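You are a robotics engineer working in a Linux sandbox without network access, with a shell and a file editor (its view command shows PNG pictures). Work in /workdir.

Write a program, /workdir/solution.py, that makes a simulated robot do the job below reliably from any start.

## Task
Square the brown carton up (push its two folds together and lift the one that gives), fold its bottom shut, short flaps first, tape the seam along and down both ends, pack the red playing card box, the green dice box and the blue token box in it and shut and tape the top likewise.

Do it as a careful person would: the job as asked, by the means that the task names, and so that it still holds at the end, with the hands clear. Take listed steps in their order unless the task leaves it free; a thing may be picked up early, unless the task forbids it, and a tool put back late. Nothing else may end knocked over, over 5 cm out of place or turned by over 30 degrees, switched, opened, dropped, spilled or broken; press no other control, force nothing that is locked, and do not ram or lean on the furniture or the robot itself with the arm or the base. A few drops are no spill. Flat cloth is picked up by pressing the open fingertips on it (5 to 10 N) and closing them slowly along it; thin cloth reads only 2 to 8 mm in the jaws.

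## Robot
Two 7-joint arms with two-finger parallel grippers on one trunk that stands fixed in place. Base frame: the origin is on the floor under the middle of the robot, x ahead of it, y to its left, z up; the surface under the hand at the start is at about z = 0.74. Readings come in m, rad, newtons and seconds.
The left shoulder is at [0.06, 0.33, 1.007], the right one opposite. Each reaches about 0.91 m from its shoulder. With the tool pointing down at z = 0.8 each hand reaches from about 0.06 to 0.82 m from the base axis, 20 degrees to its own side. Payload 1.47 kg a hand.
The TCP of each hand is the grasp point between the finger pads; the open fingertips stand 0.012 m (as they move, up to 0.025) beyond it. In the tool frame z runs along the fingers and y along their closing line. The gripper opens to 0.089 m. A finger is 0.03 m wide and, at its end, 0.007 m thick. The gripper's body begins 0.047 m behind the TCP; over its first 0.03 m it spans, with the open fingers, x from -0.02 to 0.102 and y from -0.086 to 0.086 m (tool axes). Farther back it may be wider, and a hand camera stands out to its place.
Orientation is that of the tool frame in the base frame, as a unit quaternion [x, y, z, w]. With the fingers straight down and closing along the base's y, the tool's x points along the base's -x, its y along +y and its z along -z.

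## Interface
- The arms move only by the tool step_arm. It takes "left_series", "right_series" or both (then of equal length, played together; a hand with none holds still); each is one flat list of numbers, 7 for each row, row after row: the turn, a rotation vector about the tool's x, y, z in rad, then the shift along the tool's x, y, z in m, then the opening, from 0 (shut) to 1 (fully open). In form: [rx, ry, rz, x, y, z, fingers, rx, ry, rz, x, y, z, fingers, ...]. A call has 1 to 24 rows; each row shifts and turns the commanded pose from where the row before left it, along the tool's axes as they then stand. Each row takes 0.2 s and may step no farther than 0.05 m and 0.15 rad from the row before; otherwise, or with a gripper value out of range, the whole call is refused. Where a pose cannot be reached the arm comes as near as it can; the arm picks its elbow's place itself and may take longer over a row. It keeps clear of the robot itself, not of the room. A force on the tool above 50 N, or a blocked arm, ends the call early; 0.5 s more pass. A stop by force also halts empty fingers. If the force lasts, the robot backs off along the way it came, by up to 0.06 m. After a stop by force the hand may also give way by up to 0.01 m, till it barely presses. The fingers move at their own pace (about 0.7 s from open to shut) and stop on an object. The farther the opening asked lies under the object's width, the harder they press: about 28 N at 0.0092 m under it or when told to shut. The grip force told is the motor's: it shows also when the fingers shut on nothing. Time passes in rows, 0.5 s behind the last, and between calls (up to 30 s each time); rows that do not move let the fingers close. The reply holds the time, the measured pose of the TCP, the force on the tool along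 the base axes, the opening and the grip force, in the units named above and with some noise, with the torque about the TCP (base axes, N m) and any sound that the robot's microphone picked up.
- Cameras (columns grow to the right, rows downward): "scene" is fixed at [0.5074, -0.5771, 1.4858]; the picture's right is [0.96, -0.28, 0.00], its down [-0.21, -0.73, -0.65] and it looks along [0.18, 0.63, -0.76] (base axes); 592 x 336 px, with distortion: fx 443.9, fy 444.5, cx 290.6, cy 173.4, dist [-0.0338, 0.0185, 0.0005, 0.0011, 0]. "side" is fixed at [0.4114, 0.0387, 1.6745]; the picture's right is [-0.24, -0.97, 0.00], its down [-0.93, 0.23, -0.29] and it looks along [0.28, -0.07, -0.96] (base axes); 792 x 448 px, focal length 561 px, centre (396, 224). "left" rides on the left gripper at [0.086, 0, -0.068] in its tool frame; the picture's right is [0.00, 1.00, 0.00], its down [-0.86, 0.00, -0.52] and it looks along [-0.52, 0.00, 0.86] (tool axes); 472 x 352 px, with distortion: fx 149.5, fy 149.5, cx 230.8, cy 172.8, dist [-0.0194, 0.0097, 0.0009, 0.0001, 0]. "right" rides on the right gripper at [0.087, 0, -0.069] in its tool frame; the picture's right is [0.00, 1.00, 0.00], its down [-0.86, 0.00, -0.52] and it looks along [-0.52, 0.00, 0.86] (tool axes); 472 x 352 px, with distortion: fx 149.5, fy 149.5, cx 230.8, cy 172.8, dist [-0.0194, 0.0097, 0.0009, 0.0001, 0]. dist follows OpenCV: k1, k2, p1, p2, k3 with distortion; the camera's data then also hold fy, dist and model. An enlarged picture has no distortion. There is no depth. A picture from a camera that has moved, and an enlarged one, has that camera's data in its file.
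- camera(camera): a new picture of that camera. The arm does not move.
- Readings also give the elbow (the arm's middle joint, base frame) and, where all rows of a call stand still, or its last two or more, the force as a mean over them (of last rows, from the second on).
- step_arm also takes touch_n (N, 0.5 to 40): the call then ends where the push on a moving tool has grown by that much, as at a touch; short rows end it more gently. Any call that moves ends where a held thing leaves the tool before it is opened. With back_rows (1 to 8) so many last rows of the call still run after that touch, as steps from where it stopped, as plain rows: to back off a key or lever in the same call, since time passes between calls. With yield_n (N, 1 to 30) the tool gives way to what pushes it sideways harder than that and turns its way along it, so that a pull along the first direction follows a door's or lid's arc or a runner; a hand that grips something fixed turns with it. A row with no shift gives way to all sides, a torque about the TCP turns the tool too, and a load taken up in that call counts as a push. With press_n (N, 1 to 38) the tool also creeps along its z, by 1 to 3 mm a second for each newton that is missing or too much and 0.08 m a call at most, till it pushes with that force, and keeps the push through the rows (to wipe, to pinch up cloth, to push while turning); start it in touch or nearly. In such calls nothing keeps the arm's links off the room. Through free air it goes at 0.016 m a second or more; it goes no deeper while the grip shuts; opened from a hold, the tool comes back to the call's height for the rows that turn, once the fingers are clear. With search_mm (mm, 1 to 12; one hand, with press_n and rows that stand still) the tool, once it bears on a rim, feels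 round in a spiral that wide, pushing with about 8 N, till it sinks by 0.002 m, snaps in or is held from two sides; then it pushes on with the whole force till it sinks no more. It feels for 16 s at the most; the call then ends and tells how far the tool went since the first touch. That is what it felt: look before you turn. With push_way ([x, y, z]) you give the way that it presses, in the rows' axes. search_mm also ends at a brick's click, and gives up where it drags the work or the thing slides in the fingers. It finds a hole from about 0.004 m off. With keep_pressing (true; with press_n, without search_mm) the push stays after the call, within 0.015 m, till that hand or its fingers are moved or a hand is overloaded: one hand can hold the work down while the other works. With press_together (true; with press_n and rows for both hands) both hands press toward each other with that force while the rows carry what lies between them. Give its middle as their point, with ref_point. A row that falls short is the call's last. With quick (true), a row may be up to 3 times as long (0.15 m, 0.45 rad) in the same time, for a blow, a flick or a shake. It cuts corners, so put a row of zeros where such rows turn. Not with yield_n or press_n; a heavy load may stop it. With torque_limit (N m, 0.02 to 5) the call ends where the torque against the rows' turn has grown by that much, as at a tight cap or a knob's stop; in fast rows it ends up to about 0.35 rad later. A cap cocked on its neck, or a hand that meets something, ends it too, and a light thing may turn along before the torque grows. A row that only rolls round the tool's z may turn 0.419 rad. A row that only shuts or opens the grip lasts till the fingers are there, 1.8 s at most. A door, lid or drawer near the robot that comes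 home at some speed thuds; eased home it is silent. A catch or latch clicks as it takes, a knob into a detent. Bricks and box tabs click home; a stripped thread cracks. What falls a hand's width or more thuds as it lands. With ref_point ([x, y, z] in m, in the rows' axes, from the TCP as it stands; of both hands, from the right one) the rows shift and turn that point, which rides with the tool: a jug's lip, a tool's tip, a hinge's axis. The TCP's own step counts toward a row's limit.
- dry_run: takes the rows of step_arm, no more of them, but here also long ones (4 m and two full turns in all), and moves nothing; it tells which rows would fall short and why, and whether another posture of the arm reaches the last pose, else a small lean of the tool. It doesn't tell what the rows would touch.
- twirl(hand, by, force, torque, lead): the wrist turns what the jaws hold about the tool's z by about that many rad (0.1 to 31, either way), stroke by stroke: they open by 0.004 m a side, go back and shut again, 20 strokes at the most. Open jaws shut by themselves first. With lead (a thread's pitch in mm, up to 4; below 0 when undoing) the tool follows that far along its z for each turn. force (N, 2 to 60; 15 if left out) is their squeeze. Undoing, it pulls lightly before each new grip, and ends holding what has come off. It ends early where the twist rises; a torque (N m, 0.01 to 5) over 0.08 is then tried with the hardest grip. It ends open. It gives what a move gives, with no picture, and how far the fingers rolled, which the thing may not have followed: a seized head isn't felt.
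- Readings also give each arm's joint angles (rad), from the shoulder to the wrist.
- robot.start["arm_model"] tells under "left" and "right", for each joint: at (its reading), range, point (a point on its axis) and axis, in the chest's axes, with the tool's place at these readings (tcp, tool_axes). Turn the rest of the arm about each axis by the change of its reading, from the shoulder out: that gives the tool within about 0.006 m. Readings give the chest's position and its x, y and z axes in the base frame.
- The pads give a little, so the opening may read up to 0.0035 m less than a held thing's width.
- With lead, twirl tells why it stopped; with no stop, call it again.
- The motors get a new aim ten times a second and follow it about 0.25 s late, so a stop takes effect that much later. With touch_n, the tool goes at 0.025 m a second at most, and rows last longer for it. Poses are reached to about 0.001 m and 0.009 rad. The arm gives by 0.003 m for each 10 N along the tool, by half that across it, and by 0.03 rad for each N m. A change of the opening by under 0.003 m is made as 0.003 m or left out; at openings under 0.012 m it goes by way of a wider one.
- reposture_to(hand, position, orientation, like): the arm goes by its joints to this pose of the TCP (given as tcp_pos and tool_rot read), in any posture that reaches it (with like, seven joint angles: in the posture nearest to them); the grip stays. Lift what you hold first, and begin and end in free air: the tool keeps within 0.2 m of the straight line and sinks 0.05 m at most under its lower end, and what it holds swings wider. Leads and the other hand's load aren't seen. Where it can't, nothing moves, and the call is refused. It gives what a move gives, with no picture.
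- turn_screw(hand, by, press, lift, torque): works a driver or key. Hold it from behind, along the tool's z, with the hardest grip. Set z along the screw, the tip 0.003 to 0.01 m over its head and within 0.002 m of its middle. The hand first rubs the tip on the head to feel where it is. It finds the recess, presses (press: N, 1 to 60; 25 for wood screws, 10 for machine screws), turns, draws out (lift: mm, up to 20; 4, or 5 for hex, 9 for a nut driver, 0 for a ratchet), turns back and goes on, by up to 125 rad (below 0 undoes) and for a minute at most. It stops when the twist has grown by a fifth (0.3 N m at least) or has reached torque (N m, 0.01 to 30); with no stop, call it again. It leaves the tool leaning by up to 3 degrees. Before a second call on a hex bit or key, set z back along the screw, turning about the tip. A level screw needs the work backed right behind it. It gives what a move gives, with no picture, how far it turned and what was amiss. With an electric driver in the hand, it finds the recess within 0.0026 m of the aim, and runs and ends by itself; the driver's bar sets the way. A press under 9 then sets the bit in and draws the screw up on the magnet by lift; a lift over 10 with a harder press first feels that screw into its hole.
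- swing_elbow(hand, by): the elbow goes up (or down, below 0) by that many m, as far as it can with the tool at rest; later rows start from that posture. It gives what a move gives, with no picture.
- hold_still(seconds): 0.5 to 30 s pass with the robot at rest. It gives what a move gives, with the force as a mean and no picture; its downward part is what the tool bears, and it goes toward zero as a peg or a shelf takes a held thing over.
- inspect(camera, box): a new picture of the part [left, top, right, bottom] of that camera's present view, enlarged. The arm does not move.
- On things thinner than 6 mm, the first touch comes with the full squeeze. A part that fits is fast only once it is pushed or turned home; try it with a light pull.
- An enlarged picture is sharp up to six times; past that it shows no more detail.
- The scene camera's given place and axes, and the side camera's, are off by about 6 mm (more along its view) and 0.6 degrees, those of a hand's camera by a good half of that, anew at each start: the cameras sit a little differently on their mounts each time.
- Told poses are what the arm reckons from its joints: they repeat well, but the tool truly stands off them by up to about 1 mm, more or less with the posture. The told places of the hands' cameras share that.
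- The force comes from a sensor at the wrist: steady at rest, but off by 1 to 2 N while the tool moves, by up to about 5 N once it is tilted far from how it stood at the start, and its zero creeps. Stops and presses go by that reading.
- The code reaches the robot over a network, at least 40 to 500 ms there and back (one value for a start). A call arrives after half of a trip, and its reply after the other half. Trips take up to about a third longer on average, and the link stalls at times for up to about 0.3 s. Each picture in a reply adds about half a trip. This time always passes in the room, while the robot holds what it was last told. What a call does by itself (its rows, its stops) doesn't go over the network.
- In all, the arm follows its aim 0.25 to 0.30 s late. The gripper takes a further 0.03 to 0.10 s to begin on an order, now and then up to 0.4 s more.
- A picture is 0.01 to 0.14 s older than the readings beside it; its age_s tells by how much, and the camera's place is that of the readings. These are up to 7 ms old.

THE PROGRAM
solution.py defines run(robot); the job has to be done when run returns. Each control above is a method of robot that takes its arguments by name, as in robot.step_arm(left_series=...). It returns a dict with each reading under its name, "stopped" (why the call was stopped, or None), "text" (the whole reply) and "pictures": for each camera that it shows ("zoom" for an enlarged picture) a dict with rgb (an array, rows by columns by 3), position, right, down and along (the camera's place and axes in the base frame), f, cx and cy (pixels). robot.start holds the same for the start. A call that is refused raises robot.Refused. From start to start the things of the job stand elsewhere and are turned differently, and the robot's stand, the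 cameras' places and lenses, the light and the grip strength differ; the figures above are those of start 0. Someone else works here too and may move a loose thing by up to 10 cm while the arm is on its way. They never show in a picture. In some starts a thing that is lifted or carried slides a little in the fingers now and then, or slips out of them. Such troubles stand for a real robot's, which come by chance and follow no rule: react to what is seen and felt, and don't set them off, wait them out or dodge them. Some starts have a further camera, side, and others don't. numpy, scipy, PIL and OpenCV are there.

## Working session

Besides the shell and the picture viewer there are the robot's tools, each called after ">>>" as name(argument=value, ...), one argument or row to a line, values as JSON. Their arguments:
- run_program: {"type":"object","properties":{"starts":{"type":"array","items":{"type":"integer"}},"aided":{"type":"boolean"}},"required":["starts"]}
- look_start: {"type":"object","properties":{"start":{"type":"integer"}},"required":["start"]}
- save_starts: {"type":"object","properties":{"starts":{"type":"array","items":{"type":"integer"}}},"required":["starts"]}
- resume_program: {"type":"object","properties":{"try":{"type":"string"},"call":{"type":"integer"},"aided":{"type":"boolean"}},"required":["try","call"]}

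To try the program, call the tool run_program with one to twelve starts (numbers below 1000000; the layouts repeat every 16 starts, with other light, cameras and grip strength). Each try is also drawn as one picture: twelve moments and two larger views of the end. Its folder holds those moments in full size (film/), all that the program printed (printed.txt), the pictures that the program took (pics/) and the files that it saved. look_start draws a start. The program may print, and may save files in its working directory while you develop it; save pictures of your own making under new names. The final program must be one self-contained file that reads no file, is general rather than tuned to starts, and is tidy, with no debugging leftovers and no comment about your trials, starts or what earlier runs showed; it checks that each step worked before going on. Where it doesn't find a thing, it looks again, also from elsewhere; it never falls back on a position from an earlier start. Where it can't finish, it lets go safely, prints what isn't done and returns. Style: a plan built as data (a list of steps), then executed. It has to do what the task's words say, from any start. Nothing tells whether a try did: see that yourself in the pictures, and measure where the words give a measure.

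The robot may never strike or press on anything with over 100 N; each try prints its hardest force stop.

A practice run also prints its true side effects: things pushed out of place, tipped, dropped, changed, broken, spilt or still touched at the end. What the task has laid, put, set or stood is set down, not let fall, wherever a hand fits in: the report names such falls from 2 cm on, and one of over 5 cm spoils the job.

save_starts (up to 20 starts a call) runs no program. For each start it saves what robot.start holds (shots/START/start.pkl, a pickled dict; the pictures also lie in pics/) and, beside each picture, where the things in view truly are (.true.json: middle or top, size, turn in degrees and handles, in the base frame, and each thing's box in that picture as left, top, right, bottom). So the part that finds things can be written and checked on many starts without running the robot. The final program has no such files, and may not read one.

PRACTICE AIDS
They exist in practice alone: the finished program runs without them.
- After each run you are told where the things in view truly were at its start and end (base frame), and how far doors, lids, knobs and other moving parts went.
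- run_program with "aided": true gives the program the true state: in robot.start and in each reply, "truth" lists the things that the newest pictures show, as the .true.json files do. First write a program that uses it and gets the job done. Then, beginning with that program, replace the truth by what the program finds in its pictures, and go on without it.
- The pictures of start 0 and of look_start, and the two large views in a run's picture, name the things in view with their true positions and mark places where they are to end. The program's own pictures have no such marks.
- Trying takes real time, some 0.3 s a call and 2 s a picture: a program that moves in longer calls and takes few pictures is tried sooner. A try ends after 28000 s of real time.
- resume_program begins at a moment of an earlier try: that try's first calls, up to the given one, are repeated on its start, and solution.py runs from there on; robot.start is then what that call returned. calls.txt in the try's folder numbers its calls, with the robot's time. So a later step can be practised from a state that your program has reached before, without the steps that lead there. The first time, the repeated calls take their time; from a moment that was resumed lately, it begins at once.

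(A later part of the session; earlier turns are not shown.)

```bash
cd /workdir; cat src/e_rig.py src/f_paths.py
```

```text
# ---------------------------------------------------------------------------- the robot

class Rig:
    """The robot: it takes its hands along paths of poses, and pictures with their cameras."""

    def __init__(self, robot):
        self.robot = robot
        self.troubles = (Failure, robot.Refused, ValueError)
        self.reading = dict(robot.start)
        self.arms = {hand: Arm(hand, robot.start["arm_model"][hand], np.array(robot.start["chest position"])) for hand in HANDS}
        self.aim = {hand: self.measured(hand, 1.0) for hand in HANDS}
        self.lens = {hand: View.of(robot.start["pictures"][hand]).placed(pose.rot.T, -pose.pos @ pose.rot)
                     for hand, pose in self.aim.items()}
        self.mount_error = {hand: np.zeros(6) for hand in HANDS}
        self.zero = {hand: np.zeros(3) for hand in HANDS}
        self.holding = dict.fromkeys(HANDS)
        self.lost = set()      # what has slipped in or from the fingers and is not yet set right
        self.sounds = []
        self.obstacles = list  # gives the blocks that the arms keep away from

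    def call(self, name, **arguments):
        reply = getattr(self.robot, name)(**arguments)
        self.reading.update(reply)
        for line in re.findall(r"heard: (.*)", reply["text"]):
            self.sounds += re.findall(r"\w+", line)
        return reply

    def measured(self, hand, grip=None):
        rot = Rotation.from_quat(self.reading[hand + "_tool_rot"]).as_matrix()
        return Pose(np.array(self.reading[hand + "_tcp_pos"]), rot, self.aim[hand].grip if grip is None else grip)

    def force(self, hand):
        return self.reading[hand + "_wrist_force"] - self.zero[hand]

    def tare(self, *hands):
        self.zero.update({hand: np.array(self.reading[hand + "_wrist_force"]) for hand in hands})

    def width(self, hand):
        return self.reading[hand + "_gripper_width"]

    def joints(self, hand):
        return np.array(self.reading[hand + "_joint angles"])

    def move(self, step=0.04, turn=0.13, rest=0, touch=None, **ways):
        """Takes hands through their poses, in time with each other. True where a touch ended the move."""
        ways = {hand: way if isinstance(way, list) else [way] for hand, way in ways.items()}
        return self.play({hand: path + path[-1:] * rest for hand, path in subdivided(self.aim, ways, step, turn).items()}, touch)

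    def play(self, paths, touch):
        arguments = {"touch_n": touch} if touch else {}
        while any(paths.values()):
            for hand, path in paths.items():
                rows = []
                for pose in path[:24]:
                    last, self.aim[hand] = self.aim[hand], pose
                    rows += [*turn_vector(last.rot.T @ pose.rot), *(pose.pos - last.pos) @ last.rot, pose.grip]
                arguments[hand + "_series"] = [float(number) for number in rows]
            reply = self.call("step_arm", **arguments)
            stop = reply["stopped"]
            if stop or "out of reach" in reply["text"]:
                self.aim.update({hand: self.measured(hand) for hand in paths})
                if not stop:
                    raise Failure("a hand cannot reach its place")
                if "held thing left" not in stop:
                    if touch and "as much as was asked" in stop:
                        return True
                    raise Failure("the arm was stopped: " + stop)
                self.check_holds()
                row = re.search(r"row (\d+)", stop)
                done = int(row.group(1)) if row else 24
                return self.move(step=0.02, touch=touch, **{hand: path[done:] or path[-1:] for hand, path in paths.items()})
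            self.check_holds()
            paths = {hand: path[24:] for hand, path in paths.items()}
        return False

    def check_holds(self):
        for hand, name in self.holding.items():
            if name and self.width(hand) < self.aim[hand].grip * FULL_OPENING + 0.0015:
                self.holding[hand] = None
                self.lost.add(name)
                raise Failure(f"the {TITLES[name]} is not between the fingers")

    def shift(self, hand, by, **options):
        return self.move(**{hand: self.aim[hand].moved(by)}, **options)

    def bear(self, poses_at, gaps, force, deepest):
        """Narrows a gap for each hand in `poses_at(gap)` until they push with a force. Returns these gaps."""
        outward = {hand: unit(pose.pos - poses_at(0)[hand].pos) for hand, pose in poses_at(0.01).items()}
        gaps, give, last = np.broadcast_to(gaps, len(outward)), 0.00045, None
        for _ in range(10):
            self.move(step=0.004, rest=2, **{hand: poses_at(gap)[hand] for hand, gap in zip(outward, gaps)})
            missing = force - np.array([self.force(hand) @ way for hand, way in outward.items()])
            if abs(missing.mean()) < 1.5:
                return gaps
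            if gaps.max() <= deepest and missing.mean() > 0:
                break
            if last and missing.mean() * last < 0:
                give /= 1 - missing.mean() / last
            gaps, last = np.maximum(gaps - np.clip(missing * give, -0.005, 0.005), deepest), missing.mean()
        raise Failure("the hands do not meet what they should press on")

    def grip(self, **openings):
        self.move(**{hand: self.aim[hand].opened(grip) for hand, grip in openings.items()})

    def seize(self, hand, name, grip):
        self.holding[hand] = name
        self.grip(**{hand: grip})

    def release(self, hand, opening):
        self.holding[hand] = None
        self.grip(**{hand: opening})

    def lower(self, hand, pose, opening, tolerance=0.018):
        """Lowers what a hand holds until it bears, which it should do near a pose, and opens the fingers."""
        self.move(step=0.004, touch=3, **{hand: pose.moved(-0.008 * Z)})
        if self.aim[hand].pos[2] > pose.pos[2] + tolerance:
            raise Failure(f"the {TITLES[self.holding[hand]]} meets something on its way down")
        self.release(hand, opening)

    def back_off(self, hands):
        """Takes hands off what they press on and up into free air. They keep only what they are meant to hold."""
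        self.settle(*hands)
        poses = {}
        for hand in hands:
            pose, force = self.aim[hand], np.maximum(self.force(hand), (-np.inf, -np.inf, 0))
            caught = not self.holding[hand] and self.width(hand) > pose.grip * FULL_OPENING + 0.002
            poses[hand] = pose.moved(0.015 * force / max(np.linalg.norm(force), 5)).opened(1.0 if caught else pose.grip)
        self.move(step=0.004, **poses)
        self.rise(FREE_AIR, hands, step=0.015)

    def settle(self, *hands):
        """In free air: takes the measured pose as the start of the next move, which then makes up for any drift."""
        self.aim.update({hand: self.measured(hand) for hand in hands})

    def approach(self, elbow=(-12, 70), **ways):
        """In free air: takes hands to the first poses of their ways, in postures that suit the rest of these ways."""
        for hand, way in ways.items():
            free = FREE_AIR
            if self.holding[hand] == "gun":
                free += GUN_HANG
                self.ease_elbow(hand, way, elbow)
            arm, joints = self.arms[hand], self.joints(hand)
            high = arm.lifted(way[0] if len(ways) == 1 else way[0]._replace(pos=self.aim[hand].pos), free)
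            effort = partial(arm.effort, elbow=elbow, obstacles=self.obstacles())
            direct, anew = (subdivided({hand: start}, {hand: lead + way}, 0.08, 0.25)[hand]
                            for start, lead in ((self.aim[hand], arm.way_round(self.aim[hand], way[0])), (high, [])))
            options = [(effort(joints, direct), ())]
            if options[0][0] > 2:
                options += [(2 + effort(start, anew) + 0.15 * np.sum((start - joints)[:6] ** 2), tuple(start))
                            for swivel in np.linspace(elbow[0], elbow[1] - 10, 5) for start in arm.postures(high, swivel)]
            cost, start = min(options)
            if cost == np.inf:
                raise Failure("a hand cannot reach its place")
            if start:
                self.rise(free, ways)
                self.reposture(hand, high, np.array(start))
        self.move(**{hand: self.arms[hand].way_round(self.aim[hand], way[0]) for hand, way in ways.items()})
        self.settle(*ways)

    def ease_elbow(self, hand, way, elbow):
        """In free air: swings the elbow to where the arm follows a way with most ease, the hand staying where it is."""
        arm, pose = self.arms[hand], self.aim[hand]
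        path = subdivided({hand: pose}, {hand: way}, 0.08, 0.25)[hand]
        swung = [arm.solve(self.joints(hand), pose, swivel) for swivel in range(*elbow, 5)]
        best = min([self.joints(hand)] + [each for each in swung if each is not None and arm.room(each).min() > 0.12],
                   key=lambda each: arm.effort(each, path, elbow, self.obstacles()))
        if np.abs(best - self.joints(hand)).max() > 0.1:
            self.reposture(hand, pose, best)

    def reposture(self, hand, pose, joints):
        """Goes to a pose by the joints, if need be in stages."""
        arm = self.arms[hand]
        start = self.joints(hand)
        for parts in (1, 2, 4):
            try:
                for share in np.arange(1, parts + 1) / parts:
                    like = start + share * (joints - start)
                    pos, rot = (pose.pos, pose.rot) if share == 1 else arm.forward(like)[:2]
                    pos = np.r_[pos[:2], max(pos[2], min(pose.pos[2], self.aim[hand].pos[2]))]
                    stop = self.call("reposture_to", hand=hand, position=pos.tolist(), like=like.tolist(),
                                     orientation=Rotation.from_matrix(rot).as_quat().tolist())["stopped"]
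                    self.settle(hand)
                    if stop:
                        raise Failure("the arm was stopped: " + stop)
                return
            except self.robot.Refused:
                start = self.joints(hand)
        raise Failure("the arm finds no way to its next posture")

    def rise(self, height, hands=HANDS, **options):
        """Takes hands straight up to a height over the table, if they are lower."""
        low = {hand: self.arms[hand].lifted(self.aim[hand], height) for hand in hands
               if self.aim[hand].pos[2] < TABLE + height - 0.01}
        if low:
            self.move(**low, **options)

    def picture(self, hand, points=None, margin=0.0):
        """A new picture from a hand's camera, enlarged to show the given points with a margin around them."""
        poses = {each: self.measured(each, self.width(each) / FULL_OPENING) for each in HANDS}
        lens = self.lens[hand].placed(poses[hand].rot, poses[hand].pos)
        low, high = np.zeros(2), lens.size
        if points is not None:
            pixels = lens.project(np.concatenate([points + margin * way for way in (X, Y, -X, -Y)]))
            low = np.clip(pixels.min(0) - 4, 0, lens.size - 60)
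            high = np.clip(pixels.max(0) + 4, low + 60, lens.size)
        view = View.of(self.call("inspect", camera=hand, box=[int(edge) for edge in (*low, *high)])["pictures"]["zoom"])
        view.in_the_way = [block for pose in poses.values() for block in hand_blocks(pose)[1:]]
        return corrected(view, poses[hand], self.mount_error[hand])


# ---------------------------------------------------------------------------- poses at the carton

def series(pairs):
    """Pairs of poses, one after the other, as a list for each hand."""
    return {hand: [pair[hand] for pair in pairs] for hand in HANDS}


def raised(pair, by):
    return {hand: pose.moved(by * Z) for hand, pose in pair.items()}


def over_end(place, hand, tilt):
    """A hand that leans out over its end of the carton, its camera on the right."""
    return leaning(SIDE[hand] * place.along, tilt, place.along)


def beside(place, height):
    """Both hands open above the carton's ends, their cameras looking at it."""
    return {"left": Pose(place.at(-0.17, -0.04, height), leaning(-place.along, 15, heading(35)), 1.0),
            "right": Pose(place.at(0.15, 0, height), leaning(place.along, 15), 1.0)}


def fingering(arm, point, gap):
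    """Shut fingertips on top of a point, the hand leaning toward its shoulder as far as reach demands."""
    back = (arm.shoulder - point) * (1, 1, 0)
    tilt = np.interp(np.linalg.norm(back), (0.55, 0.7, 0.86), (0, 18, 50))
    return touching(point, Z, leaning(unit(back), tilt, SIDE[arm.hand] * np.cross(Z, back)), 0.0, gap)


def on_flat(rig, flat, spots, gap):
    points = {hand: flat.at(along, 0, np.interp(along, (-0.17, -0.03), (0.007, 0.012))) for hand, along in zip(HANDS, spots)}
    return {hand: fingering(rig.arms[hand], point, gap) for hand, point in points.items()}


def at_fold(base, hand, along, height, tilt):
    """The inner corner of the shut fingertips at a point, measured from the middle of the wall that lies on the table."""
    rot = leaning(SIDE[hand] * base.along, tilt)
    return Pose(base.at(along, 0, height) - rot @ (-0.015, 0, tip_length(0)), rot, 0.0)


def on_folds(base, square, gaps):
    """The left hand behind the fold that stays and the right hand on the one that rises, with the walls opened to an angle."""
    tilt, (left, right) = np.interp(square, (45, 90), (5, 27)), np.broadcast_to(gaps, 2)
    rise = max(WIDTH * sin(square) + np.interp(square, (30, 90, 120), (0.0015, -0.0015, 0.0015)), 0.006)
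    fold = LENGTH / 2 + WIDTH * cos(square)
    return {"left": at_fold(base, "left", -LENGTH / 2 - 1.2 * left, 0.033 * sin(tilt) - 0.0008, tilt),
            "right": at_fold(base, "right", fold + 0.9 * right, rise, np.interp(square, (22, 75), (8, 0)))}


def clamping(place, height, rolled, hold, gap, grip=0.35):
    """Both hands on the carton's ends, `hold` (toward the robot, up) off its middle, its top rolled away by an angle.

    The right hand turns the carton with its spread fingers; one corner of the left fingertips is the pivot.
    """
    spin = turn_matrix(-np.radians(rolled) * place.along)
    middle = place.at(height=height) + spin @ (hold[1] * Z - hold[0] * place.across)
    wrist = spin @ (Z * cos(45) - place.across * sin(45))
    rots = {"left": leaning(-place.along, 42, heading(place.yaw + 130)),
            "right": tool_axes(-place.along * cos(51) - wrist * sin(51), -wrist)}
    return {hand: touching(middle + side * END * place.along, side * place.along, rots[hand], grip * (hand == "right"), gap)
            for hand, side in SIDE.items()}


def on_flap(hinge, out, fold, reach, rot, gap, face=1):
    """Shut fingertips on the outer face (or the inner one, -1) of a flap that is folded in by an angle."""
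    if fold * face < 0:  # it leans toward the fingers and meets them with its edge
        fold, reach, gap = 0, reach - 1.2 * FLAP * (1 - cos(fold)), gap + FLAP * abs(sin(fold))
    return touching(hinge + reach * (Z * cos(fold) - out * sin(fold)), face * (out * cos(fold) + Z * sin(fold)),
                    rot, 0.0, BOARD / 2 + gap)


def on_short_flaps(place, stance, folds, gap=0.0, reach=0.04):
    return {hand: on_flap(place.at(side * (END - BOARD / 2), 0, MIDDLE[stance] + SHORT_HINGE), side * place.along,
                          fold, reach, over_end(place, hand, np.interp(fold, (130, 178), (20, 3.5))), gap)
            for (hand, side), fold in zip(SIDE.items(), np.broadcast_to(folds, 2))}


def on_long_flaps(place, stance, folds, gap=0.0, reach=0.04, face=1, tilt=32):
    """The left hand on the near flap and the right hand on the far one."""
    return {hand: on_flap(place.at(0.018 * side, side * (FLANK - BOARD / 2), MIDDLE[stance] + LONG_HINGE), side * place.across,
                          fold, reach, over_end(place, hand, tilt), gap, face)
            for (hand, side), fold in zip(SIDE.items(), np.broadcast_to(folds, 2))}


def on_lid(place, stance, along, across, bearing, tilt, grip, gap):
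    """The left hand's fingertips on the shut flaps, the wrist tilted to the left and turned to the far side by a bearing."""
    rot = leaning(heading(place.yaw + 180 - bearing), tilt, Z)
    return touching(place.at(along, across, MIDDLE[stance] + LID), Z, rot, grip, gap)


def on_gun(place, lift=0.0, grip=0.55):
    """The right hand on the handle of the lying gun, tilted so that the handle's tail bears against its body."""
    return Pose(place.at(-0.055, GUN_HANDLE[1], GUN_MIDDLE + 0.0025 + lift), leaning(-place.along, 46, place.along), grip)


def carrying(held, origin, axes):
    """The hand's pose that gives a held thing an origin and axes."""
    rot = axes @ held.rot.T
    return Pose(origin - rot @ held.pos, rot, held.grip)


def taping(place, stance, held, along, height, lean, facing=0.0, push=0.0):
    """The right hand with the gun's roller at a point over the lid, the handle leaning the way it goes, to the left.

    The pose allows for the arm's give under a push on a surface that faces up (0), right (90) or left (-90).
    """
    nose = -Z * cos(lean) + place.along * sin(lean)
    axes = np.column_stack([nose, np.cross(nose, place.across), -place.across])
    force = -push * (Z * cos(facing) + place.along * sin(facing))
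    swing = place.along * cos(lean - 10) + Z * sin(lean - 10)
    give = force * (0.0008, 0.0008, 0.0004) + 0.0012 * swing * (swing @ force)
    return carrying(held, place.at(along, 0, MIDDLE[stance] + LID + height) + give - axes @ GUN_ROLLER, axes)


GUN_GRASP = on_gun(Place(0, 0, 0))
GUN_HELD = Pose((TABLE * Z - GUN_GRASP.pos) @ GUN_GRASP.rot, GUN_GRASP.rot.T, 0.0)
GUN_POINTS = edge_points([block._replace(rings=None) for block in gun_blocks()], 0.015) @ GUN_HELD.rot.T + GUN_HELD.pos


def gun_way(gun, carton, around):
    """From the gun's place to beside the carton, as low as the blocks around allow.

    The hand rolls half round on the way, which turns the gun nose down.
    """
    start, ready = on_gun(gun), taping(carton.shifted(END + 0.135, 0, -42), "upright", GUN_HELD, 0, 0, 5)
    lean = turn_vector(ready.rot @ turn_matrix(np.pi * Z) @ start.rot.T)
    way = []
    for share in np.linspace(0, 1, 9):
        rot = turn_matrix(share * lean) @ start.rot @ turn_matrix(-share * np.pi * Z)
        pose = Pose(start.pos + share * (ready.pos - start.pos), rot, 0.0)
        points = GUN_POINTS @ pose.rot.T + pose.pos
        lift = TABLE + 0.06 - points[:, 2].min()
        while lift < 0.25 and min(clearance(points + lift * Z, around), hand_room(pose.moved(lift * Z), around)) < 0.03:
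            lift += 0.02
        way.append(pose.moved(lift * Z))
    return way


def on_tail(place, side, raised_by, tilt, grip=0.0):
    """The hand on the tail of the gun's handle, raised by an angle about the nose; `side` is -1 for a tipped gun."""
    tail = turn_matrix(np.radians(raised_by) * place.across) @ (-0.277 * place.along + 0.026 * Z)
    rot = leaning(-place.along, tilt, side * place.along)
    return Pose(place.at(0.152, side * GUN_HANDLE[1], 0.004) + tail - 0.01 * rot[:, 2], rot, grip)


def on_roll(place, rest):
    """The hand across the roll of the gun that stands on edge, leaning over the end that is down."""
    axes, origin = on_edge(EDGE_SLOPES[rest])
    rot = leaning(place.along, 35) if rest == NOSE_DOWN else leaning(-place.along, 15)
    return Pose(place.world(origin + axes @ GUN_ROLL) - 0.032 * rot[:, 2], rot, 0.0)


def tail_way(arm, place, rest, tilt):
    """The hand's way to the tail of the gun that stands on edge, and on with it as the gun rolls forward."""
    def pose(slope):
        axes, origin = on_edge(slope)
        nose = place.axes @ axes[:, 0]
        rot = (tool_axes(nose * cos(tilt) - place.across * sin(tilt), place.across) if rest == NOSE_DOWN
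               else leaning(place.along, slope - 13 - tilt / 2, place.along))
        tail = place.shifted(0.001 * (slope - EDGE_SLOPES[rest])).world(origin + axes @ (GUN_HANDLE - 0.036 * X))
        return Pose(tail - 0.01 * rot[:, 2], rot, 0.0)

    grasp, *rising = map(pose, np.linspace(EDGE_SLOPES[rest], 90 if rest == NOSE_DOWN else EDGE_SLOPES[NOSE_DOWN], 6))
    return [grasp.opened(0.65).moved(-back * grasp.rot[:, 2]) for back in (0.08, 0)] + list(map(arm.within_reach, rising))


class Grasp(NamedTuple):
    """How a hand holds a box of some size."""
    hand: str
    size: tuple
    turn: float         # of the line that the fingers close along, against the box
    tilt: float         # of the hand about that line
    offset: float       # from the box's middle
    turn_inside: float  # of that line against the carton

    def pose(self, place, lift=0.0, margin=0.0):
        """The hand at a box that stands `lift` above the table, with a margin between each finger and the box."""
        place = place.shifted(turn=self.turn)
        grip = min((self.size[int(self.turn) // 90 % 2] + 2 * margin) / FULL_OPENING, 1.0)
        rot = leaning(place.across, self.tilt)
        tips = place.at(0, self.offset, lift + max(self.size[2] - 0.016, 0.005 + 0.015 * abs(sin(self.tilt))))
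        return Pose(tips - rot[:, 2] * tip_length(0.63), rot, grip)


FLAPS_HOLD = (0.0, -0.04, -90, 35)   # along, across, bearing and tilt of the left hand: on both short flaps,
SEAM_HOLD = (-0.06, 0.0, 0, 36)      # on both long ones,
SIDE_HOLD = (-0.062, 0.061, 25, 50)  # and out of the gun's way
```

```bash
cd /workdir; cat src/g_bench.py src/z_plan.py
```

```text
# ---------------------------------------------------------------------------- what is known of the table

WALLS, NEAR, RIGHT, FAR, LEFT = range(5)  # the carton's angles: between its walls, and the folds of its upper flaps
NEAREST = Place(0.2, -0.25, 0)            # the robot's stand keeps the table from coming nearer than this

# Where the hands survey the table from: x, the left and the right hand's y, and how far their cameras are turned outward.
LOOKOUTS = ((0.47, 0.04, -0.55, 90), (0.56, 0.14, -0.38, 90), (0.45, 0.04, -0.55, 175), (0.40, -0.06, -0.66, 90))


class Bench:
    """Where the things are and what state the carton is in, kept up to date by looking."""

    def __init__(self, rig):
        self.rig = rig
        self.places = {}
        self.front = NEAREST     # the table's front edge, heading into the table
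        self.leftmost = None     # how far to the left along that edge the table is known to go
        self.stance = "lying"
        self.angles = np.array([2.0, 0, 0, 0, 0])
        self.lower = 0           # the fold of the lower flaps
        self.doubts = []         # other states that the carton may be in
        self.packed = []         # the boxes that are done
        self.rests = dict.fromkeys(("gun", *BOXES), FLAT)
        self.home = None         # the place that the gun was taken from
        self.grasp = None        # of the box that was picked up last
        self.attempt = 0         # how often the present step has been tried before
        rig.obstacles = partial(self.blocks, "carton", "leaflet")

    @property
    def carton(self):
        return self.places["carton"]

    @carton.setter
    def carton(self, place):
        for name in self.packed:
            box = self.places[name]
            self.places[name] = place.shifted(*self.carton.local(box.at())[:2], box.yaw - self.carton.yaw)
        self.places["carton"] = place

    @property
    def state(self):
        return self.carton, self.stance, self.angles.copy(), self.lower

    @state.setter
    def state(self, state):
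        self.carton, self.stance, self.angles[:], self.lower = state

    @property
    def taped(self):
        """Only tape holds the upper long flaps flat."""
        return self.angles[NEAR] == self.angles[FAR] == 90

    @property
    def top(self):
        """The height of the carton's highest point."""
        return edge_points(self.blocks("carton"), 0.03)[:, 2].max() - TABLE

    def floor(self, name, place):
        """The height of what a thing rests on at a place: the table, the carton's bottom or a box packed before it."""
        along, across, _ = abs(self.carton.local(place.at()))
        if self.stance != "upright" or along > END or across > FLANK:
            return 0.0
        earlier = self.blocks(*itertools.takewhile(lambda other: other != name, self.packed))
        return max([block.centre[2] + block.half[2] - TABLE for block in earlier
                    if block.gap(place.at(height=block.centre[2] - TABLE)) < 0.01], default=BOARD)

    def shape_at(self, name, place, rest):
        return gun_blocks(rest) if name == "gun" else box_blocks(box_size(name, rest), self.floor(name, place))

    def shape(self, name):
        if name == "carton":
            return carton_blocks(self.stance, self.angles[0], self.angles[1:], self.lower)
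        return leaflet_blocks() if name == "leaflet" else self.shape_at(name, self.places[name], self.rests[name])

    def likely_rests(self, name):
        return (FLAT, TIPPED) if name in self.rig.lost else (FLAT,)

    def blocks(self, *names):
        return [block for name in names if name in self.places for block in stood(self.shape(name), self.places[name])]

    def others(self, *names):
        return self.blocks(*(name for name in self.places if name not in names))

    def overviews(self):
        """Pictures of the whole table from high up, each time with two more from elsewhere."""
        views = []
        self.rig.rise(0.35)
        for x, *ys, turn in LOOKOUTS:
            ways = {hand: [Pose(np.array([x, y, TABLE + 0.37]), tool_axes(-Z, heading(-SIDE[hand] * turn)), 1.0)]
                    for hand, y in zip(HANDS, ys) if not self.rig.holding[hand]}
            self.rig.approach(**ways)
            views += [self.rig.picture(hand) for hand in ways]
            yield views

    def sight(self, name, hand, reaches=(0.025, 0.15)):
        """Looks for the gun or a box near its known place, from where the hand is. True if it is there."""
        for reach in reaches:
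            known, found = self.places[name], []
            views = [self.rig.picture(hand, edge_points(self.blocks(name), 0.02), reach + 0.02).without_print(known.at())]
            views[0].in_the_way += self.blocks("carton")[:8]
            for rest in self.likely_rests(name):
                look = look_of(name, rest, self.floor(name, known))
                place, contrast = spot(views, look, known, reach, self.blocks(*{"gun", "red"} - {name, *self.packed}))
                outline = Outline(partial(self.shape_at, name, place, rest), spacing=0.005)
                fit = outline.refine(views, outline.search(views, place, 0.018, 12 if name == "gun" else 90, 0.003, 4))
                likely = fit.support > 0.45 and self.handle_shows(views, fit.place, rest) if name == "gun" else fit.support > 0.55
                if likely and contrast > 0.2:
                    found.append((fit.support - 0.05 * (rest != FLAT), fit.place, rest))
            if found:
                _, self.places[name], self.rests[name] = max(found)
                return True
        return False

    def handle_shows(self, views, place, rest):
        """Whether some pictures are red where the handle of a gun at a place would be."""
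        handle, *others = stood(gun_blocks(rest), place) + self.blocks("carton")
        points = handle.centre + np.linspace(-0.055, 0.055, 12)[:, None] * handle.axes[:, 0]
        redness = np.concatenate([(view.tones_at(points) @ REDNESS)[view.shows(points, others)] for view in views])
        return np.sum(redness > 0.4) >= 0.7 * len(redness)

    def glance_around(self):
        """Notes where the gun and the boxes on the table now lie, as far as the hands see them from where they are."""
        for name in ("gun", *BOXES):
            if name not in self.packed:
                self.sight(name, self.nearest_hand(self.places[name]))

    def nearest_hand(self, place):
        empty = [hand for hand in HANDS if not self.rig.holding[hand]]
        return min(empty, key=lambda hand: abs(self.rig.aim[hand].pos[1] - place.y))

    def in_hand(self, hand, grasped, slides=(0.0,)):
        """How the thing in a hand hangs, as a pose in the tool's axes.

        `grasped` is the hand at the thing lying at the origin; `slides` tell roughly how far ahead the thing may have slid.
        """
        name, pose = self.rig.holding[hand], self.rig.measured(hand)
        rot = grasped.rot @ pose.rot.T
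        shape = self.shape_at(name, Place(0, 0, 0), self.rests[name])
        points = (edge_points(stood(shape, Place(0, 0, 0)), 0.02) - grasped.pos) @ rot + pose.pos
        views = [self.rig.picture(hand, points, 0.02).without_print(pose.pos).placed(rot, grasped.pos - rot @ pose.pos)]

        def hanging(droop, sunk):
            pivot, spin = grasped.pos - TABLE * Z, turn_matrix(np.radians(droop) * grasped.rot[:, 1])
            return spin, pivot - spin @ pivot - 0.001 * sunk * Z

        outline = Outline(lambda *slip: [block.placed(*hanging(*slip)) for block in shape], (0, 0), 0.004)
        shapes = list(itertools.product(range(-12, 13, 4), range(-3, 10, 3)))
        fit = max((outline.refine(views, outline.search(views, Place(slide, 0, 0), 0.015, 0, 0.003, shapes=shapes))
                   for slide in slides), key=attrgetter("support"))
        if fit.support < 0.4:
            raise Failure(f"the {TITLES[name]} is not in the hand as it should be")
        spin, shift = hanging(*fit.angles)
        return Pose((fit.place.world(shift) - grasped.pos) @ grasped.rot, grasped.rot.T @ fit.place.axes @ spin, pose.grip)

    def spot_on_table(self, views, name, rest, ruled_out=()):
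        beyond = stood([Block(-0.42 * X, (0.4, 1.0, 0.05))], self.front)
        around = (self.carton.toward(self.home, 0.5), 0.5) if name == "gun" and self.home else (Place(0.55, -0.25, 0), 0.65)
        return spot(views, look_of(name, rest), *around, [*beyond, *ruled_out])

    def pick_out(self, name, views):
        """Takes a closer look at the two likeliest places of a thing in some overviews. True if it is at one of them."""
        known, ruled_out = dict(self.places), self.blocks(*{"gun"} - {name})
        for _ in range(2):
            spots = [self.spot_on_table(views, name, rest, ruled_out) for rest in self.likely_rests(name)]
            self.places[name], self.rests[name] = max(spots, key=itemgetter(1))[0], FLAT
            ruled_out += self.blocks(name)
            if self.sight(name, self.nearest_hand(self.places[name]), (0.025,)):
                return True
        self.places = known
        return name == "gun" and name in self.rig.lost and len(views) > 2 and self.pick_out_on_edge(views)

    def pick_out_on_edge(self, views):
        """Matches a gun that stands on edge with overviews from several places. True if it is there."""
        found, reds = [], [view.only(HUES["gun"][0]) for view in views]
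        for rest in EDGE_SLOPES:
            outline, guess = Outline(partial(gun_blocks, rest)), self.spot_on_table(views, "gun", rest, self.blocks("red"))[0]
            fit = outline.refine(views, outline.search(views + 2 * reds, guess, 0.048, 180, 0.004, 5))
            if fit.support > 0.55 and self.handle_shows(views, fit.place, rest):
                found.append((fit.support, fit.place, rest))
        if found:
            _, self.places["gun"], self.rests["gun"] = max(found)
        return bool(found)

    def seek(self, names):
        """Looks all over the table for the gun or for boxes."""
        missing = names
        for views in self.overviews():
            missing = [name for name in missing if not self.pick_out(name, views)]
            if not missing:
                return views
        raise Failure("not found: " + ", ".join(TITLES[name] for name in missing))

    def fit_carton(self, views, reach, turn, choices):
        """Matches the carton with pictures. The angles that have choices are measured, the others kept."""
        def build(*free):
            angles = self.angles.copy()
            angles[list(choices)] = free
            strip = tape_blocks(self.stance) if self.taped else []
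            return carton_blocks(self.stance, angles[0], angles[1:], self.lower) + strip

        coarse, fine = (Outline(build, self.angles[list(choices)], spacing) for spacing in (0.014, 0.008))
        place = self.carton if reach < 0.03 else coarse.search(views, self.carton, reach, turn, 0.008, 5)
        shapes = [(angle, *coarse.angles[1:]) for angle in choices.get(WALLS, ())]
        place = coarse.search(views, place, 0.02 + 0.001 * len(shapes), 12, shapes=shapes)
        if choices:
            coarse.angles = coarse.bend(views, place, dict(enumerate(choices.values())))
            place = coarse.search(views, place, 0.008, 3, 0.002, 1.5)
            coarse.angles = coarse.bend(views, place, dict(enumerate(choices.values())))
        return fine.refine(views, place, coarse.angles)

    def likeliest(self, hands, choices, reach, turn):
        """Of the states that the carton may be in, the one that new pictures bear out best, after how well they do."""
        states = (*self.doubts, self.state)
        views = [self.rig.picture(hand, edge_points(self.blocks("carton"), 0.03), reach) for hand in hands]
        found = []
        for self.state in states:
            fit = self.fit_carton(views, reach, turn, choices)
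            self.carton, self.angles[list(choices)] = fit.place, fit.angles
            found.append((fit.support, self.state))
        self.state = states[-1]
        return max(found, key=itemgetter(0))

    def sight_carton(self, hands=HANDS, choices=None, around=(0.13, 40)):
        """Looks for the carton from where the hands are: at its known place and, unless it is plainly there, around it."""
        look, known = partial(self.likeliest, hands, choices or {}), self.state
        support, state = look(0.02, 12)
        if support < 0.6:
            self.state = look(*around)[1]
            support, state = max((support, state), look(0.02, 12), key=itemgetter(0))
        seen = support > 0.46
        self.state, self.doubts = (state, []) if seen else (known, self.doubts)
        return seen

    def stand_by(self, hands=HANDS, rise=0.0):
        """Takes hands to their places above the carton's ends."""
        height = max(self.top, 0.12) + 0.08 + rise
        poses = beside(self.carton._replace(yaw=np.clip(self.carton.yaw, -115, -70)), height)
        self.rig.rise(height - 0.03, hands)
        self.rig.approach(**{hand: [self.rig.arms[hand].within_reach(poses[hand])] for hand in hands})

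    def step_aside(self, working):
        """Lifts both hands over the flaps and takes the idle one out of the way."""
        idle = HANDS[working == "left"]
        self.rig.rise(0.24)
        aside = np.array([0.45, -0.48 * SIDE[idle] - 0.12, TABLE + 0.33])
        self.rig.approach(**{idle: [Pose(aside, tool_axes(-Z, -SIDE[idle] * Y), 1.0)]})

    def view_carton(self, hands=HANDS, choices=None):
        """Measures the carton from above its ends, if need be from higher up and farther around."""
        for rise, around in ((0.0, (0.13, 40)), (0.12, (0.2, 60))):
            self.stand_by(hands, rise)
            if self.sight_carton(hands, choices, around):
                return self.carton
        raise Failure("the carton is not to be seen as it should stand")

    def confirm(self, name, hands=HANDS):
        """A last look before touching a thing."""
        before = self.places[name]
        seen = self.sight_carton(hands) if name == "carton" else self.sight(name, hands[0])
        after = self.places[name]
        if not seen or before.distance(after) > 0.008 or abs(wrap(after.yaw - before.yaw, 90)) > 6:
            raise Failure(f"the {TITLES[name]} is not where it was")
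        self.places[name] = before


# ---------------------------------------------------------------------------- the plan

def take_hands_clear(bench):
    bench.rig.rise(FREE_AIR)


class Step(NamedTuple):
    title: str
    action: object
    arguments: tuple = ()


PLAN = [
    Step("find the carton", find_carton),
    Step("find the tape gun, the boxes and the free room", find_the_rest),
    Step("clear a place to work", clear_work_place),
    Step("slide the carton clear", make_room),
    Step("square the carton", square),
    Step("stand it bottom up", roll, ("on flaps",)),
    Step("fold the bottom's short flaps", fold_short_flaps),
    Step("fold the bottom's long flaps", fold_long_flaps),
    Step("take the tape gun", take_gun),
    Step("tape the bottom", tape),
    Step("put the gun back", return_gun),
    Step("look the bottom over", look_over),
    Step("lay the carton on its side", roll, ("lying",)),
    Step("stand it upright", roll, ("upright",)),
    Step("spread the top's long flaps", spread_flaps),
    Step("pack the red playing card box", pack, ("red",)),
    Step("pack the green dice box", pack, ("green",)),
    Step("pack the blue token box", pack, ("blue",)),
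    Step("fold the top's short flaps", fold_short_flaps),
    Step("fold the top's long flaps", fold_long_flaps),
    Step("take the tape gun again", take_gun),
    Step("tape the top", tape),
    Step("put the gun back for good", return_gun),
    Step("look the top over", look_over),
    Step("take the hands clear", take_hands_clear),
]
ATTEMPTS = 6


def let_go(bench):
    """Takes the hands off the work: the tape gun first, while the left hand still steadies the carton."""
    rig = bench.rig
    for hands in (["right"], ["left"]) if rig.holding["right"] == "gun" else (HANDS,):
        with suppress(*rig.troubles):
            rig.back_off(hands)


def empty_hands(bench):
    for name in filter(None, list(bench.rig.holding.values())):
        if name in BOXES:
            return_box(bench, name)
        else:
            return_gun(bench)


def restore(bench):
    """Brings the standing carton back to the work place if it has got far from it."""
    if bench.stance != "lying" and "gun" not in bench.rig.lost:
        goal = work_place(bench)
        if not bench.carton.is_near(goal, 0.04, 12):
            empty_hands(bench)
            roll(bench, bench.stance)


def perform(bench, step):
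    """Tries a step a few times, each time from what is then to be seen. True if it worked."""
    for bench.attempt in range(ATTEMPTS):
        try:
            if bench.attempt % 2:
                restore(bench)
            step.action(bench, *step.arguments)
            return True
        except bench.rig.troubles as trouble:
            print(f"{step.title}: {trouble}")
            let_go(bench)
    return False


def run(robot):
    bench = Bench(Rig(robot))
    for index, step in enumerate(PLAN):
        if not perform(bench, step):
            perform(bench, Step("put down what the hands hold", empty_hands))
            print("Not done: " + "; ".join(step.title for step in PLAN[index:]))
            return
    print("The carton is packed and taped.")
```

```bash
cd /workdir; cat src/h_room.py src/i_flat.py src/j_fold.py
```

```text
# ---------------------------------------------------------------------------- choosing where to work

def cheapest(cost, start, reach, turn):
    """The place of least cost around a start, on ever finer grids."""
    for share in (1, 0.3, 0.1):
        steps = np.linspace(-share, share, 7)
        start = min((Place(start.x + x * reach, start.y + y * reach, start.yaw + yaw * turn)
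                     for x in steps for y in steps for yaw in (steps[::2] if turn else [0])), key=cost)
    return start


def strain(rig, pairs):
    """The cost of poses that stretch the arms or fold them tight."""
    stretches = np.array([rig.arms[hand].stretch(pose) for pair in pairs for hand, pose in pair.items()])
    return lacking(FULL_STRETCH - stretches, 0.03, 0.012) + lacking(stretches, 0.2, 0.015)


def crowding(bench, footprint, wanted, box_cost=np.inf):
    """The cost, as a function of its place, of bringing a footprint of blocks near the things on the table."""
    things = [(edge_points(bench.blocks(name), 0.012), *((0.01, box_cost) if name in BOXES else (0.005, np.inf)))
              for name, place in bench.places.items() if name != "carton" and not bench.floor(name, place)]
    return lambda place: sum(min(lacking(clearance(place.local(points), footprint), wanted, weight), most)
                             for points, weight, most in things)


def overhang(bench, points, wanted):
    """The cost of points that are not well on the table."""
    depth, left, _ = bench.front.local(points).T
    return lacking(depth, wanted, 0.008) + lacking(bench.leftmost - left, 0.0, 0.01)


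def handy_yaw(rig, place):
    """The carton's heading that suits the right wrist when it tapes, and keeps it clear of the left arm."""
    return 0.68 * yaw_of(place.at() - rig.arms["right"].shoulder) - 88


def squaring_cost(bench):
    """The cost, as a function of the flat carton's place, of squaring it there."""
    room = crowding(bench, [Block(np.array([-0.017, 0, 0]), (0.187, 0.116, 0.06)), Block(0.005 * X, (0.21, 0.02, 0.06))], 0.02)

    def cost(flat):
        base = flat.shifted(-WIDTH / 2)
        pairs = [on_folds(base, 0, -0.017), {"right": on_folds(base, 135, 0)["right"]}, clamping(base, FLANK, 0, (0.02, 0.04), 0)]
        return (room(flat) + strain(bench.rig, pairs) + ((flat.yaw + 90) / 15) ** 2 + ((flat.x - 0.5) / 0.08) ** 2
                + overhang(bench, flat.world([(-0.17, -0.05, 0), (0.17, -0.05, 0)]), 0.04))
    return cost


WORK_ROOM = [Block(np.zeros(3), (END + 0.02, 0.125, 0.06)), Block(0.1 * Z, (0.2, 0.1, 0.04)), Block(0.2 * Z, (0.3, 0.16, 0.1))]


def work_place(bench, box_cost=np.inf):
    """Where the standing carton is best folded, taped and packed."""
    room = crowding(bench, WORK_ROOM, 0.025, box_cost)

    def cost(place):
        pairs = [{"left": on_lid(place, "on flaps", *SIDE_HOLD, 0, 0.02)}, clamping(place, 0.14, 90, (0.015, 0.032), 0.02),
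                 on_long_flaps(place, "on flaps", 0, 0.02, 0.1), on_short_flaps(place, "on flaps", 150)]
        return (room(place) + strain(bench.rig, pairs) + ((place.yaw - handy_yaw(bench.rig, place)) / 3) ** 2
                + ((place.x - 0.48) / 0.04) ** 2 + ((place.y + 0.19) / 0.1) ** 2 + lacking(place.y, -0.27, 0.015)
                + overhang(bench, place.world([(-END, -FLANK, 0), (END, -FLANK, 0)]), 0.03)
                + lacking(bench.leftmost - bench.front.local(place.at(-END))[1], 0.13, 0.015))
    return cheapest(cost, Place(0.5, -0.2, -78), 0.18, 18)


def sliding_route(bench, goal):
    """Places that take the flat carton toward a goal, round the other things, as far as one stroke can turn it."""
    room, start = crowding(bench, [Block(np.zeros(3), (0.172, 0.117, 0.06))], 0.025), bench.carton
    reach = min(1.0, 45 / max(abs(wrap(goal.yaw - start.yaw)), 1))

    def detour(direct):
        return cheapest(lambda place: room(place) + (place.distance(direct) / 0.04) ** 2
                        + overhang(bench, place.world([(-0.07, 0, 0), (0.07, 0, 0)]), 0.04), direct, 0.09, 0)
    return [start] + [goal if share == 1 else detour(start.toward(goal, share)) for share in np.linspace(0, reach, 6)[1:]]


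def sliding_spots(bench, route):
    """Where along the flat carton the left and the right hand best press to take it along a route."""
    def cost(spots):
        pairs = [on_flat(bench.rig, place, spots, 0) for place in route]
        apart = []
        for pair, (hand, other) in itertools.product(pairs, (HANDS, HANDS[::-1])):
            arm = Place(*pair[hand].pos[:2], yaw_of(pair[hand].pos - bench.rig.arms[hand].shoulder))
            ahead, aside, _ = arm.local(pair[other].pos)
            apart.append(max(ahead, SIDE[hand] * aside))
        return (strain(bench.rig, pairs) + lacking(apart, 0.15, 0.01) + lacking(np.ptp(spots), 0.22, 0.02)
                + (sum(spots) / 0.1) ** 2 + overhang(bench, [place.at(along) for place in route for along in spots], 0.03))
    return min(itertools.permutations(np.linspace(-0.15, 0.15, 11), 2), key=cost)


# ---------------------------------------------------------------------------- steps: from flat to square

def find_carton(bench):
    """Finds the flat carton. Three views of it from each hand then tell how the cameras sit on their mounts."""
    rig, shots = bench.rig, []
    coarse, fine = (Outline(lambda: bench.shape("carton"), spacing=spacing) for spacing in (0.012, 0.008))
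    for views in bench.overviews():
        place, contrast = spot(views, FLAT_LOOK, Place(0.55, -0.2, 0), 0.35)
        fit = coarse.refine(views, coarse.search(views, place, 0.04, 180, 0.008, 4))
        if contrast > 0.15 and fit.support > 0.35:
            break
    else:
        raise Failure("the carton is not to be seen")
    flat = bench.carton = fit.place._replace(yaw=wrap(fit.place.yaw + 90) - 90)
    for turn, height in ((125, 0.32), (85, 0.2), (40, 0.32)):
        poses = {}
        for hand, arm in rig.arms.items():
            pos = np.array([min(flat.x, 0.55), flat.y - 0.13 * SIDE[hand], TABLE + height])
            poses[hand] = arm.within_reach(Pose(pos, tool_axes(-Z, heading(yaw_of(pos - arm.shoulder) - SIDE[hand] * turn)), 1.0))
        rig.move(**poses)
        for hand in HANDS:
            view = rig.picture(hand, edge_points(bench.blocks("carton"), 0.03), 0.02)
            shots.append((hand, rig.measured(hand), view, fine.refine([view], coarse.search([view], flat, 0.02, 6))))
    shots = [(*shot, fit) for *shot, fit in shots if fit.support > 0.25 and fit.place.distance(flat) < 0.018]
    if len(shots) < 5:
        raise Failure("the views of the carton do not agree")
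    rig.mount_error = mount_errors(shots, fine)


def find_the_rest(bench):
    views = bench.seek(["gun", *BOXES])
    bench.front = border(views, NEAREST, 0.4, 0.7, 0, 1)[0]
    bench.places["leaflet"] = border(views, bench.front.shifted(0.28), 0.35, 0.42, 0.35, -1)[0]
    bench.leftmost = max(bench.front.local(bench.places[name].at())[1] for name in BOXES)


def make_room(bench):
    """Slides the flat carton under two fingertips to where both hands have room and reach to square it."""
    rig, cost = bench.rig, squaring_cost(bench)
    goal = cheapest(cost, Place(0.5, -0.25, -90), 0.18, 24)
    for _ in range(6):
        flat = bench.view_carton()
        if cost(flat) < cost(goal) + 1 or flat.is_near(goal, 0.006, 3):
            return
        route = sliding_route(bench, goal)
        spots = sliding_spots(bench, route)
        rig.approach(**series([on_flat(rig, flat, spots, 0.14)] + [on_flat(rig, place, spots, 0) for place in route]))
        bench.confirm("carton")
        rig.move(rest=2, **on_flat(rig, flat, spots, 0.008))
        rig.tare(*HANDS)
        gap = rig.bear(partial(on_flat, rig, flat, spots), -0.003, 6, -0.009).mean()
        rig.move(step=0.012, **series([on_flat(rig, place, spots, gap) for place in route]))
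        bench.carton = route[-1]
    raise Failure("the carton does not follow the hands")


def is_square(bench):
    bench.view_carton(choices={WALLS: np.arange(2, 120, 6)})
    bench.glance_around()
    return abs(bench.angles[WALLS] - 90) < 13


def square(bench):
    """Opens the walls, bends them well past square and lets them come back slowly."""
    rig = bench.rig
    if bench.attempt:
        if is_square(bench):
            return
        if bench.angles[WALLS] < 12:
            make_room(bench)
    start = np.clip(bench.angles[WALLS], 2, 90)
    base = bench.carton.shifted(-WIDTH / 2 * cos(bench.angles[WALLS]))
    ready = on_folds(base, start, 0.009)
    clear_away(bench, hand_blocks(ready["left"]))
    rig.approach(**{hand: [pose.moved(0.13 * Z), pose, on_folds(base, 90, 0)[hand]] for hand, pose in ready.items()})
    bench.confirm("carton")
    if rig.move(step=0.012, rest=2, touch=10, **ready):
        raise Failure("a hand meets something beside the folds")
    rig.tare(*HANDS)
    if start < 12:
        break_folds(rig, base)
    bench.doubts = [bench.state]
    bench.carton, bench.angles[WALLS] = base, 90
    rig.move(step=0.008, turn=0.05, **series([on_folds(base, angle, -0.0035) for angle in np.linspace(max(start, 30), 90, 7)]))
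    rig.shift("right", -0.002 * Z)
    rig.move(step=0.02, left=[at_fold(base, "left", *where, 27) for where in ((-0.106, 0.02), (-0.12, 0.08), (-0.24, 0.2))])
    rig.move(step=0.01, right=[on_folds(base, angle, -0.002)["right"] for angle in range(94, 130, 5)])
    rig.move(step=0.003, rest=2, touch=12, right=on_folds(base, 137.5, -0.002)["right"])
    rig.move(step=0.008, rest=2, right=[on_folds(base, angle, -0.002)["right"].moved(np.interp(angle, (90, 120), (0.004, 0)) * Z)
                                        for angle in range(135, 89, -5)])
    rig.shift("right", 0.012 * Z, step=0.002)
    if not is_square(bench):
        raise Failure("the walls are not square")


def break_folds(rig, base):
    """Pushes the two folds together, harder each time, and lifts the right one until the walls have opened to 30 degrees."""
    gaps = rig.bear(partial(on_folds, base, 0), -0.005, 8, -0.014) - 0.003
    for force in (30, 36, 41):
        gaps = rig.bear(partial(on_folds, base, 8), gaps, force, -0.04)
        lifting = [on_folds(base, *way) for way in ((9, 0.7 * gaps), (15, 0.45 * gaps), (22, 0.25 * gaps), (30, -0.004))]
        rig.move(step=0.008, **series(lifting))
        if np.linalg.norm(rig.force("right") - rig.force("left")) < 22:
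            return
        rig.move(step=0.008, **series(lifting[::-1]))
    rig.move(step=0.004, **series([on_folds(base, 0, -0.007), on_folds(base, 0, 0.009)]))
    raise Failure("the folds do not give")


# ---------------------------------------------------------------------------- steps: rolling and folding

# From stance to stance: where the hands clamp (toward the robot, up) and how far the right fingers are spread.
CLAMPS = {("lying", "on flaps"): (0.015, 0.032, 0.55), ("on flaps", "lying"): (0.04, 0.015, 0.35),
          ("lying", "upright"): (0.023, 0.03, 0.35)}


def roll(bench, stance):
    """Clamps the carton between both hands and sets it on the work place in a stance, rolling it away from the robot."""
    rig, start = bench.rig, bench.view_carton()
    goal, low, high, turn = work_place(bench), MIDDLE[bench.stance], MIDDLE[stance], 90 * (stance != bench.stance)
    *hold, spread = CLAMPS.get((bench.stance, stance), (0, 0.012, 0.35))
    carry = 0.045 if crowding(bench, WORK_ROOM[:1], 0.005)(start.toward(goal, 0.5)) else 0.012

    def hands(share, lift, gap, grip=spread):
        height = low * cos(turn * share) + high * sin(turn * share) + lift
        return clamping(start.toward(goal, share), height, turn * share, hold, gap, grip)

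    def set_down(share):
        rig.move(step=0.004, rest=1, **hands(share, 0, gap))
        rig.move(step=0.004, **hands(share, 0, 0.004, spread + 0.1))
        away = clamping(start.toward(goal, share), (low, high)[share] + 0.1, 60 * share, hold, 0.06)
        rig.move(step=0.02, **series([hands(share, 0, 0.025), away]))

    rolling = [hands(part / 6, carry, 0) for part in range(7)]
    rig.approach(**series([hands(0, bench.top - low + 0.07, 0.06), hands(0, 0, 0), *rolling]))
    rig.move(**hands(0, 0.07, 0.05))
    rig.settle(*HANDS)
    bench.confirm("carton")
    rig.move(step=0.025, rest=2, **hands(0, 0, 0.015))
    rig.tare(*HANDS)
    gap = rig.bear(partial(hands, 0, 0), -0.004, 8 + 2 * len(bench.packed), -0.016).mean()
    way = [hands(share, carry, gap) for share in np.linspace(0, 1, 13)]
    try:
        rig.move(step=0.02, **series(way))
    except Failure:
        reached = np.argmin([np.linalg.norm(pair["right"].pos - rig.aim["right"].pos) for pair in way])
        rig.move(step=0.02, **series(way[reached::-1]))
        set_down(0)
        raise
    set_down(1)
    bench.doubts = [(goal, *bench.state[1:])]
    bench.state = (goal, stance, (90, 0, 0, 0, 0), 90) if stance == "lying" else (goal, stance, bench.angles, bench.lower)
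    bench.view_carton(choices={WALLS: np.arange(74, 107, 4)})
    if bench.stance != stance:
        raise Failure("the carton has not rolled over")
    if abs(bench.angles[WALLS] - 90) > 7 + bench.attempt:
        raise Failure("the carton does not stand square")
    bench.angles[WALLS] = (bench.angles[WALLS] + 90) / 2  # the folded flaps draw it toward square


def bend_flaps(bench, flaps, poses, goals, rest):
    """Bends two opposite flaps to their goals and eases them back to where they should rest. Returns their folds.

    At first the fingers wipe toward the hinges, which presses the light carton down so that it does not slide.
    """
    rig, any_fold = bench.rig, dict.fromkeys(flaps, np.arange(-80, max(rest, 10) + 41, 4))
    hands = partial(poses, bench.view_carton(choices=any_fold), bench.stance)
    start, goals, way = bench.angles[list(flaps)], np.broadcast_to(goals, 2), np.sign(rest)
    upright = way * np.maximum(way * start, 0)
    rig.approach(**series([raised(hands(start, 0.01, 0.06), 0.08), hands(goals / 2), hands(goals)]))
    rig.move(rest=2, **hands(start, 0.01, 0.06))
    bending = [hands(folds, 0, np.interp(abs(folds - upright).min(), (0, 40), (0.06, 0.04)))
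               for folds in np.linspace(upright, goals, abs(goals).max() // 10)]
    if rig.move(step=0.006, rest=1, touch=24, **series(bending)):
        raise Failure("a flap is blocked")
    rig.move(step=0.012, **series([hands(folds) for folds in np.linspace(goals, rest - 15 * way, 8)[1:]]))
    bench.angles[list(flaps)] = rest
    bench.view_carton(choices=any_fold)
    return bench.angles[list(flaps)]


def fold_short_flaps(bench):
    """Bends both short flaps far in, so that they spring back to level. One that has stayed too high is bent farther.

    Where a box under them keeps them from it, they are left for the long flaps to hold down.
    """
    if bench.packed and bench.attempt > 1 and bench.angles[[LEFT, RIGHT]].min() > 40:
        return
    goals = np.where(bench.angles[[LEFT, RIGHT]] > 88, 155, min(168 + 4 * bench.attempt, 178))
    if bend_flaps(bench, (LEFT, RIGHT), on_short_flaps, goals, 90).min() < 85 - bench.attempt / 2:
        raise Failure("a short flap has sprung back too far")


def tuck_short_flaps(bench):
    """Holds both short flaps level with the left hand, and folds the far long flap over them with the right."""
    rig, place = bench.rig, bench.view_carton(choices={FAR: np.arange(-80, 80, 4)})
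    start = bench.angles[FAR]

    def hands(height, fold, gap=0.0):
        return {"left": on_lid(place, bench.stance, *FLAPS_HOLD, 1.0, height),
                "right": on_long_flaps(place, bench.stance, fold, gap, np.interp(fold, (0, 40), (0.06, 0.04)))["right"]}

    rig.approach(**series([raised(hands(0.07, start, 0.01), 0.08), hands(0, 45), hands(0, 92)]))
    rig.move(rest=2, **hands(0.07, start, 0.01))
    folding = [hands(-0.006, fold) for fold in np.linspace(max(start, 0), 92, 9)]
    if rig.move(step=0.006, rest=1, touch=24, **series([hands(-0.006, start, 0.01), *folding])):
        raise Failure("a flap is blocked")
    rig.move(step=0.012, **series(folding[:1:-1]))
    bench.angles[[LEFT, RIGHT, FAR]] = 85, 85, 40


def fold_long_flaps(bench):
    """Folds both long flaps down; they spring back half way. If they have not gone down, the short ones were too high."""
    if bench.attempt:
        bench.view_carton(choices=dict.fromkeys((NEAR, FAR), np.arange(-80, 80, 4)))
    if bench.angles[[NEAR, FAR]].max() < 20 and (bench.attempt or bench.angles[[LEFT, RIGHT]].min() < 82):
        (tuck_short_flaps if bench.packed else fold_short_flaps)(bench)
    if bend_flaps(bench, (NEAR, FAR), on_long_flaps, 92, 42).min() < 25:
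        raise Failure("a long flap is not folded")


def spread_flaps(bench):
    """Bends the long flaps outward to make room for a hand."""
    if bend_flaps(bench, (NEAR, FAR), partial(on_long_flaps, face=-1, tilt=20), -110, -56).max() > -42:
        raise Failure("a long flap is still in the way")
```

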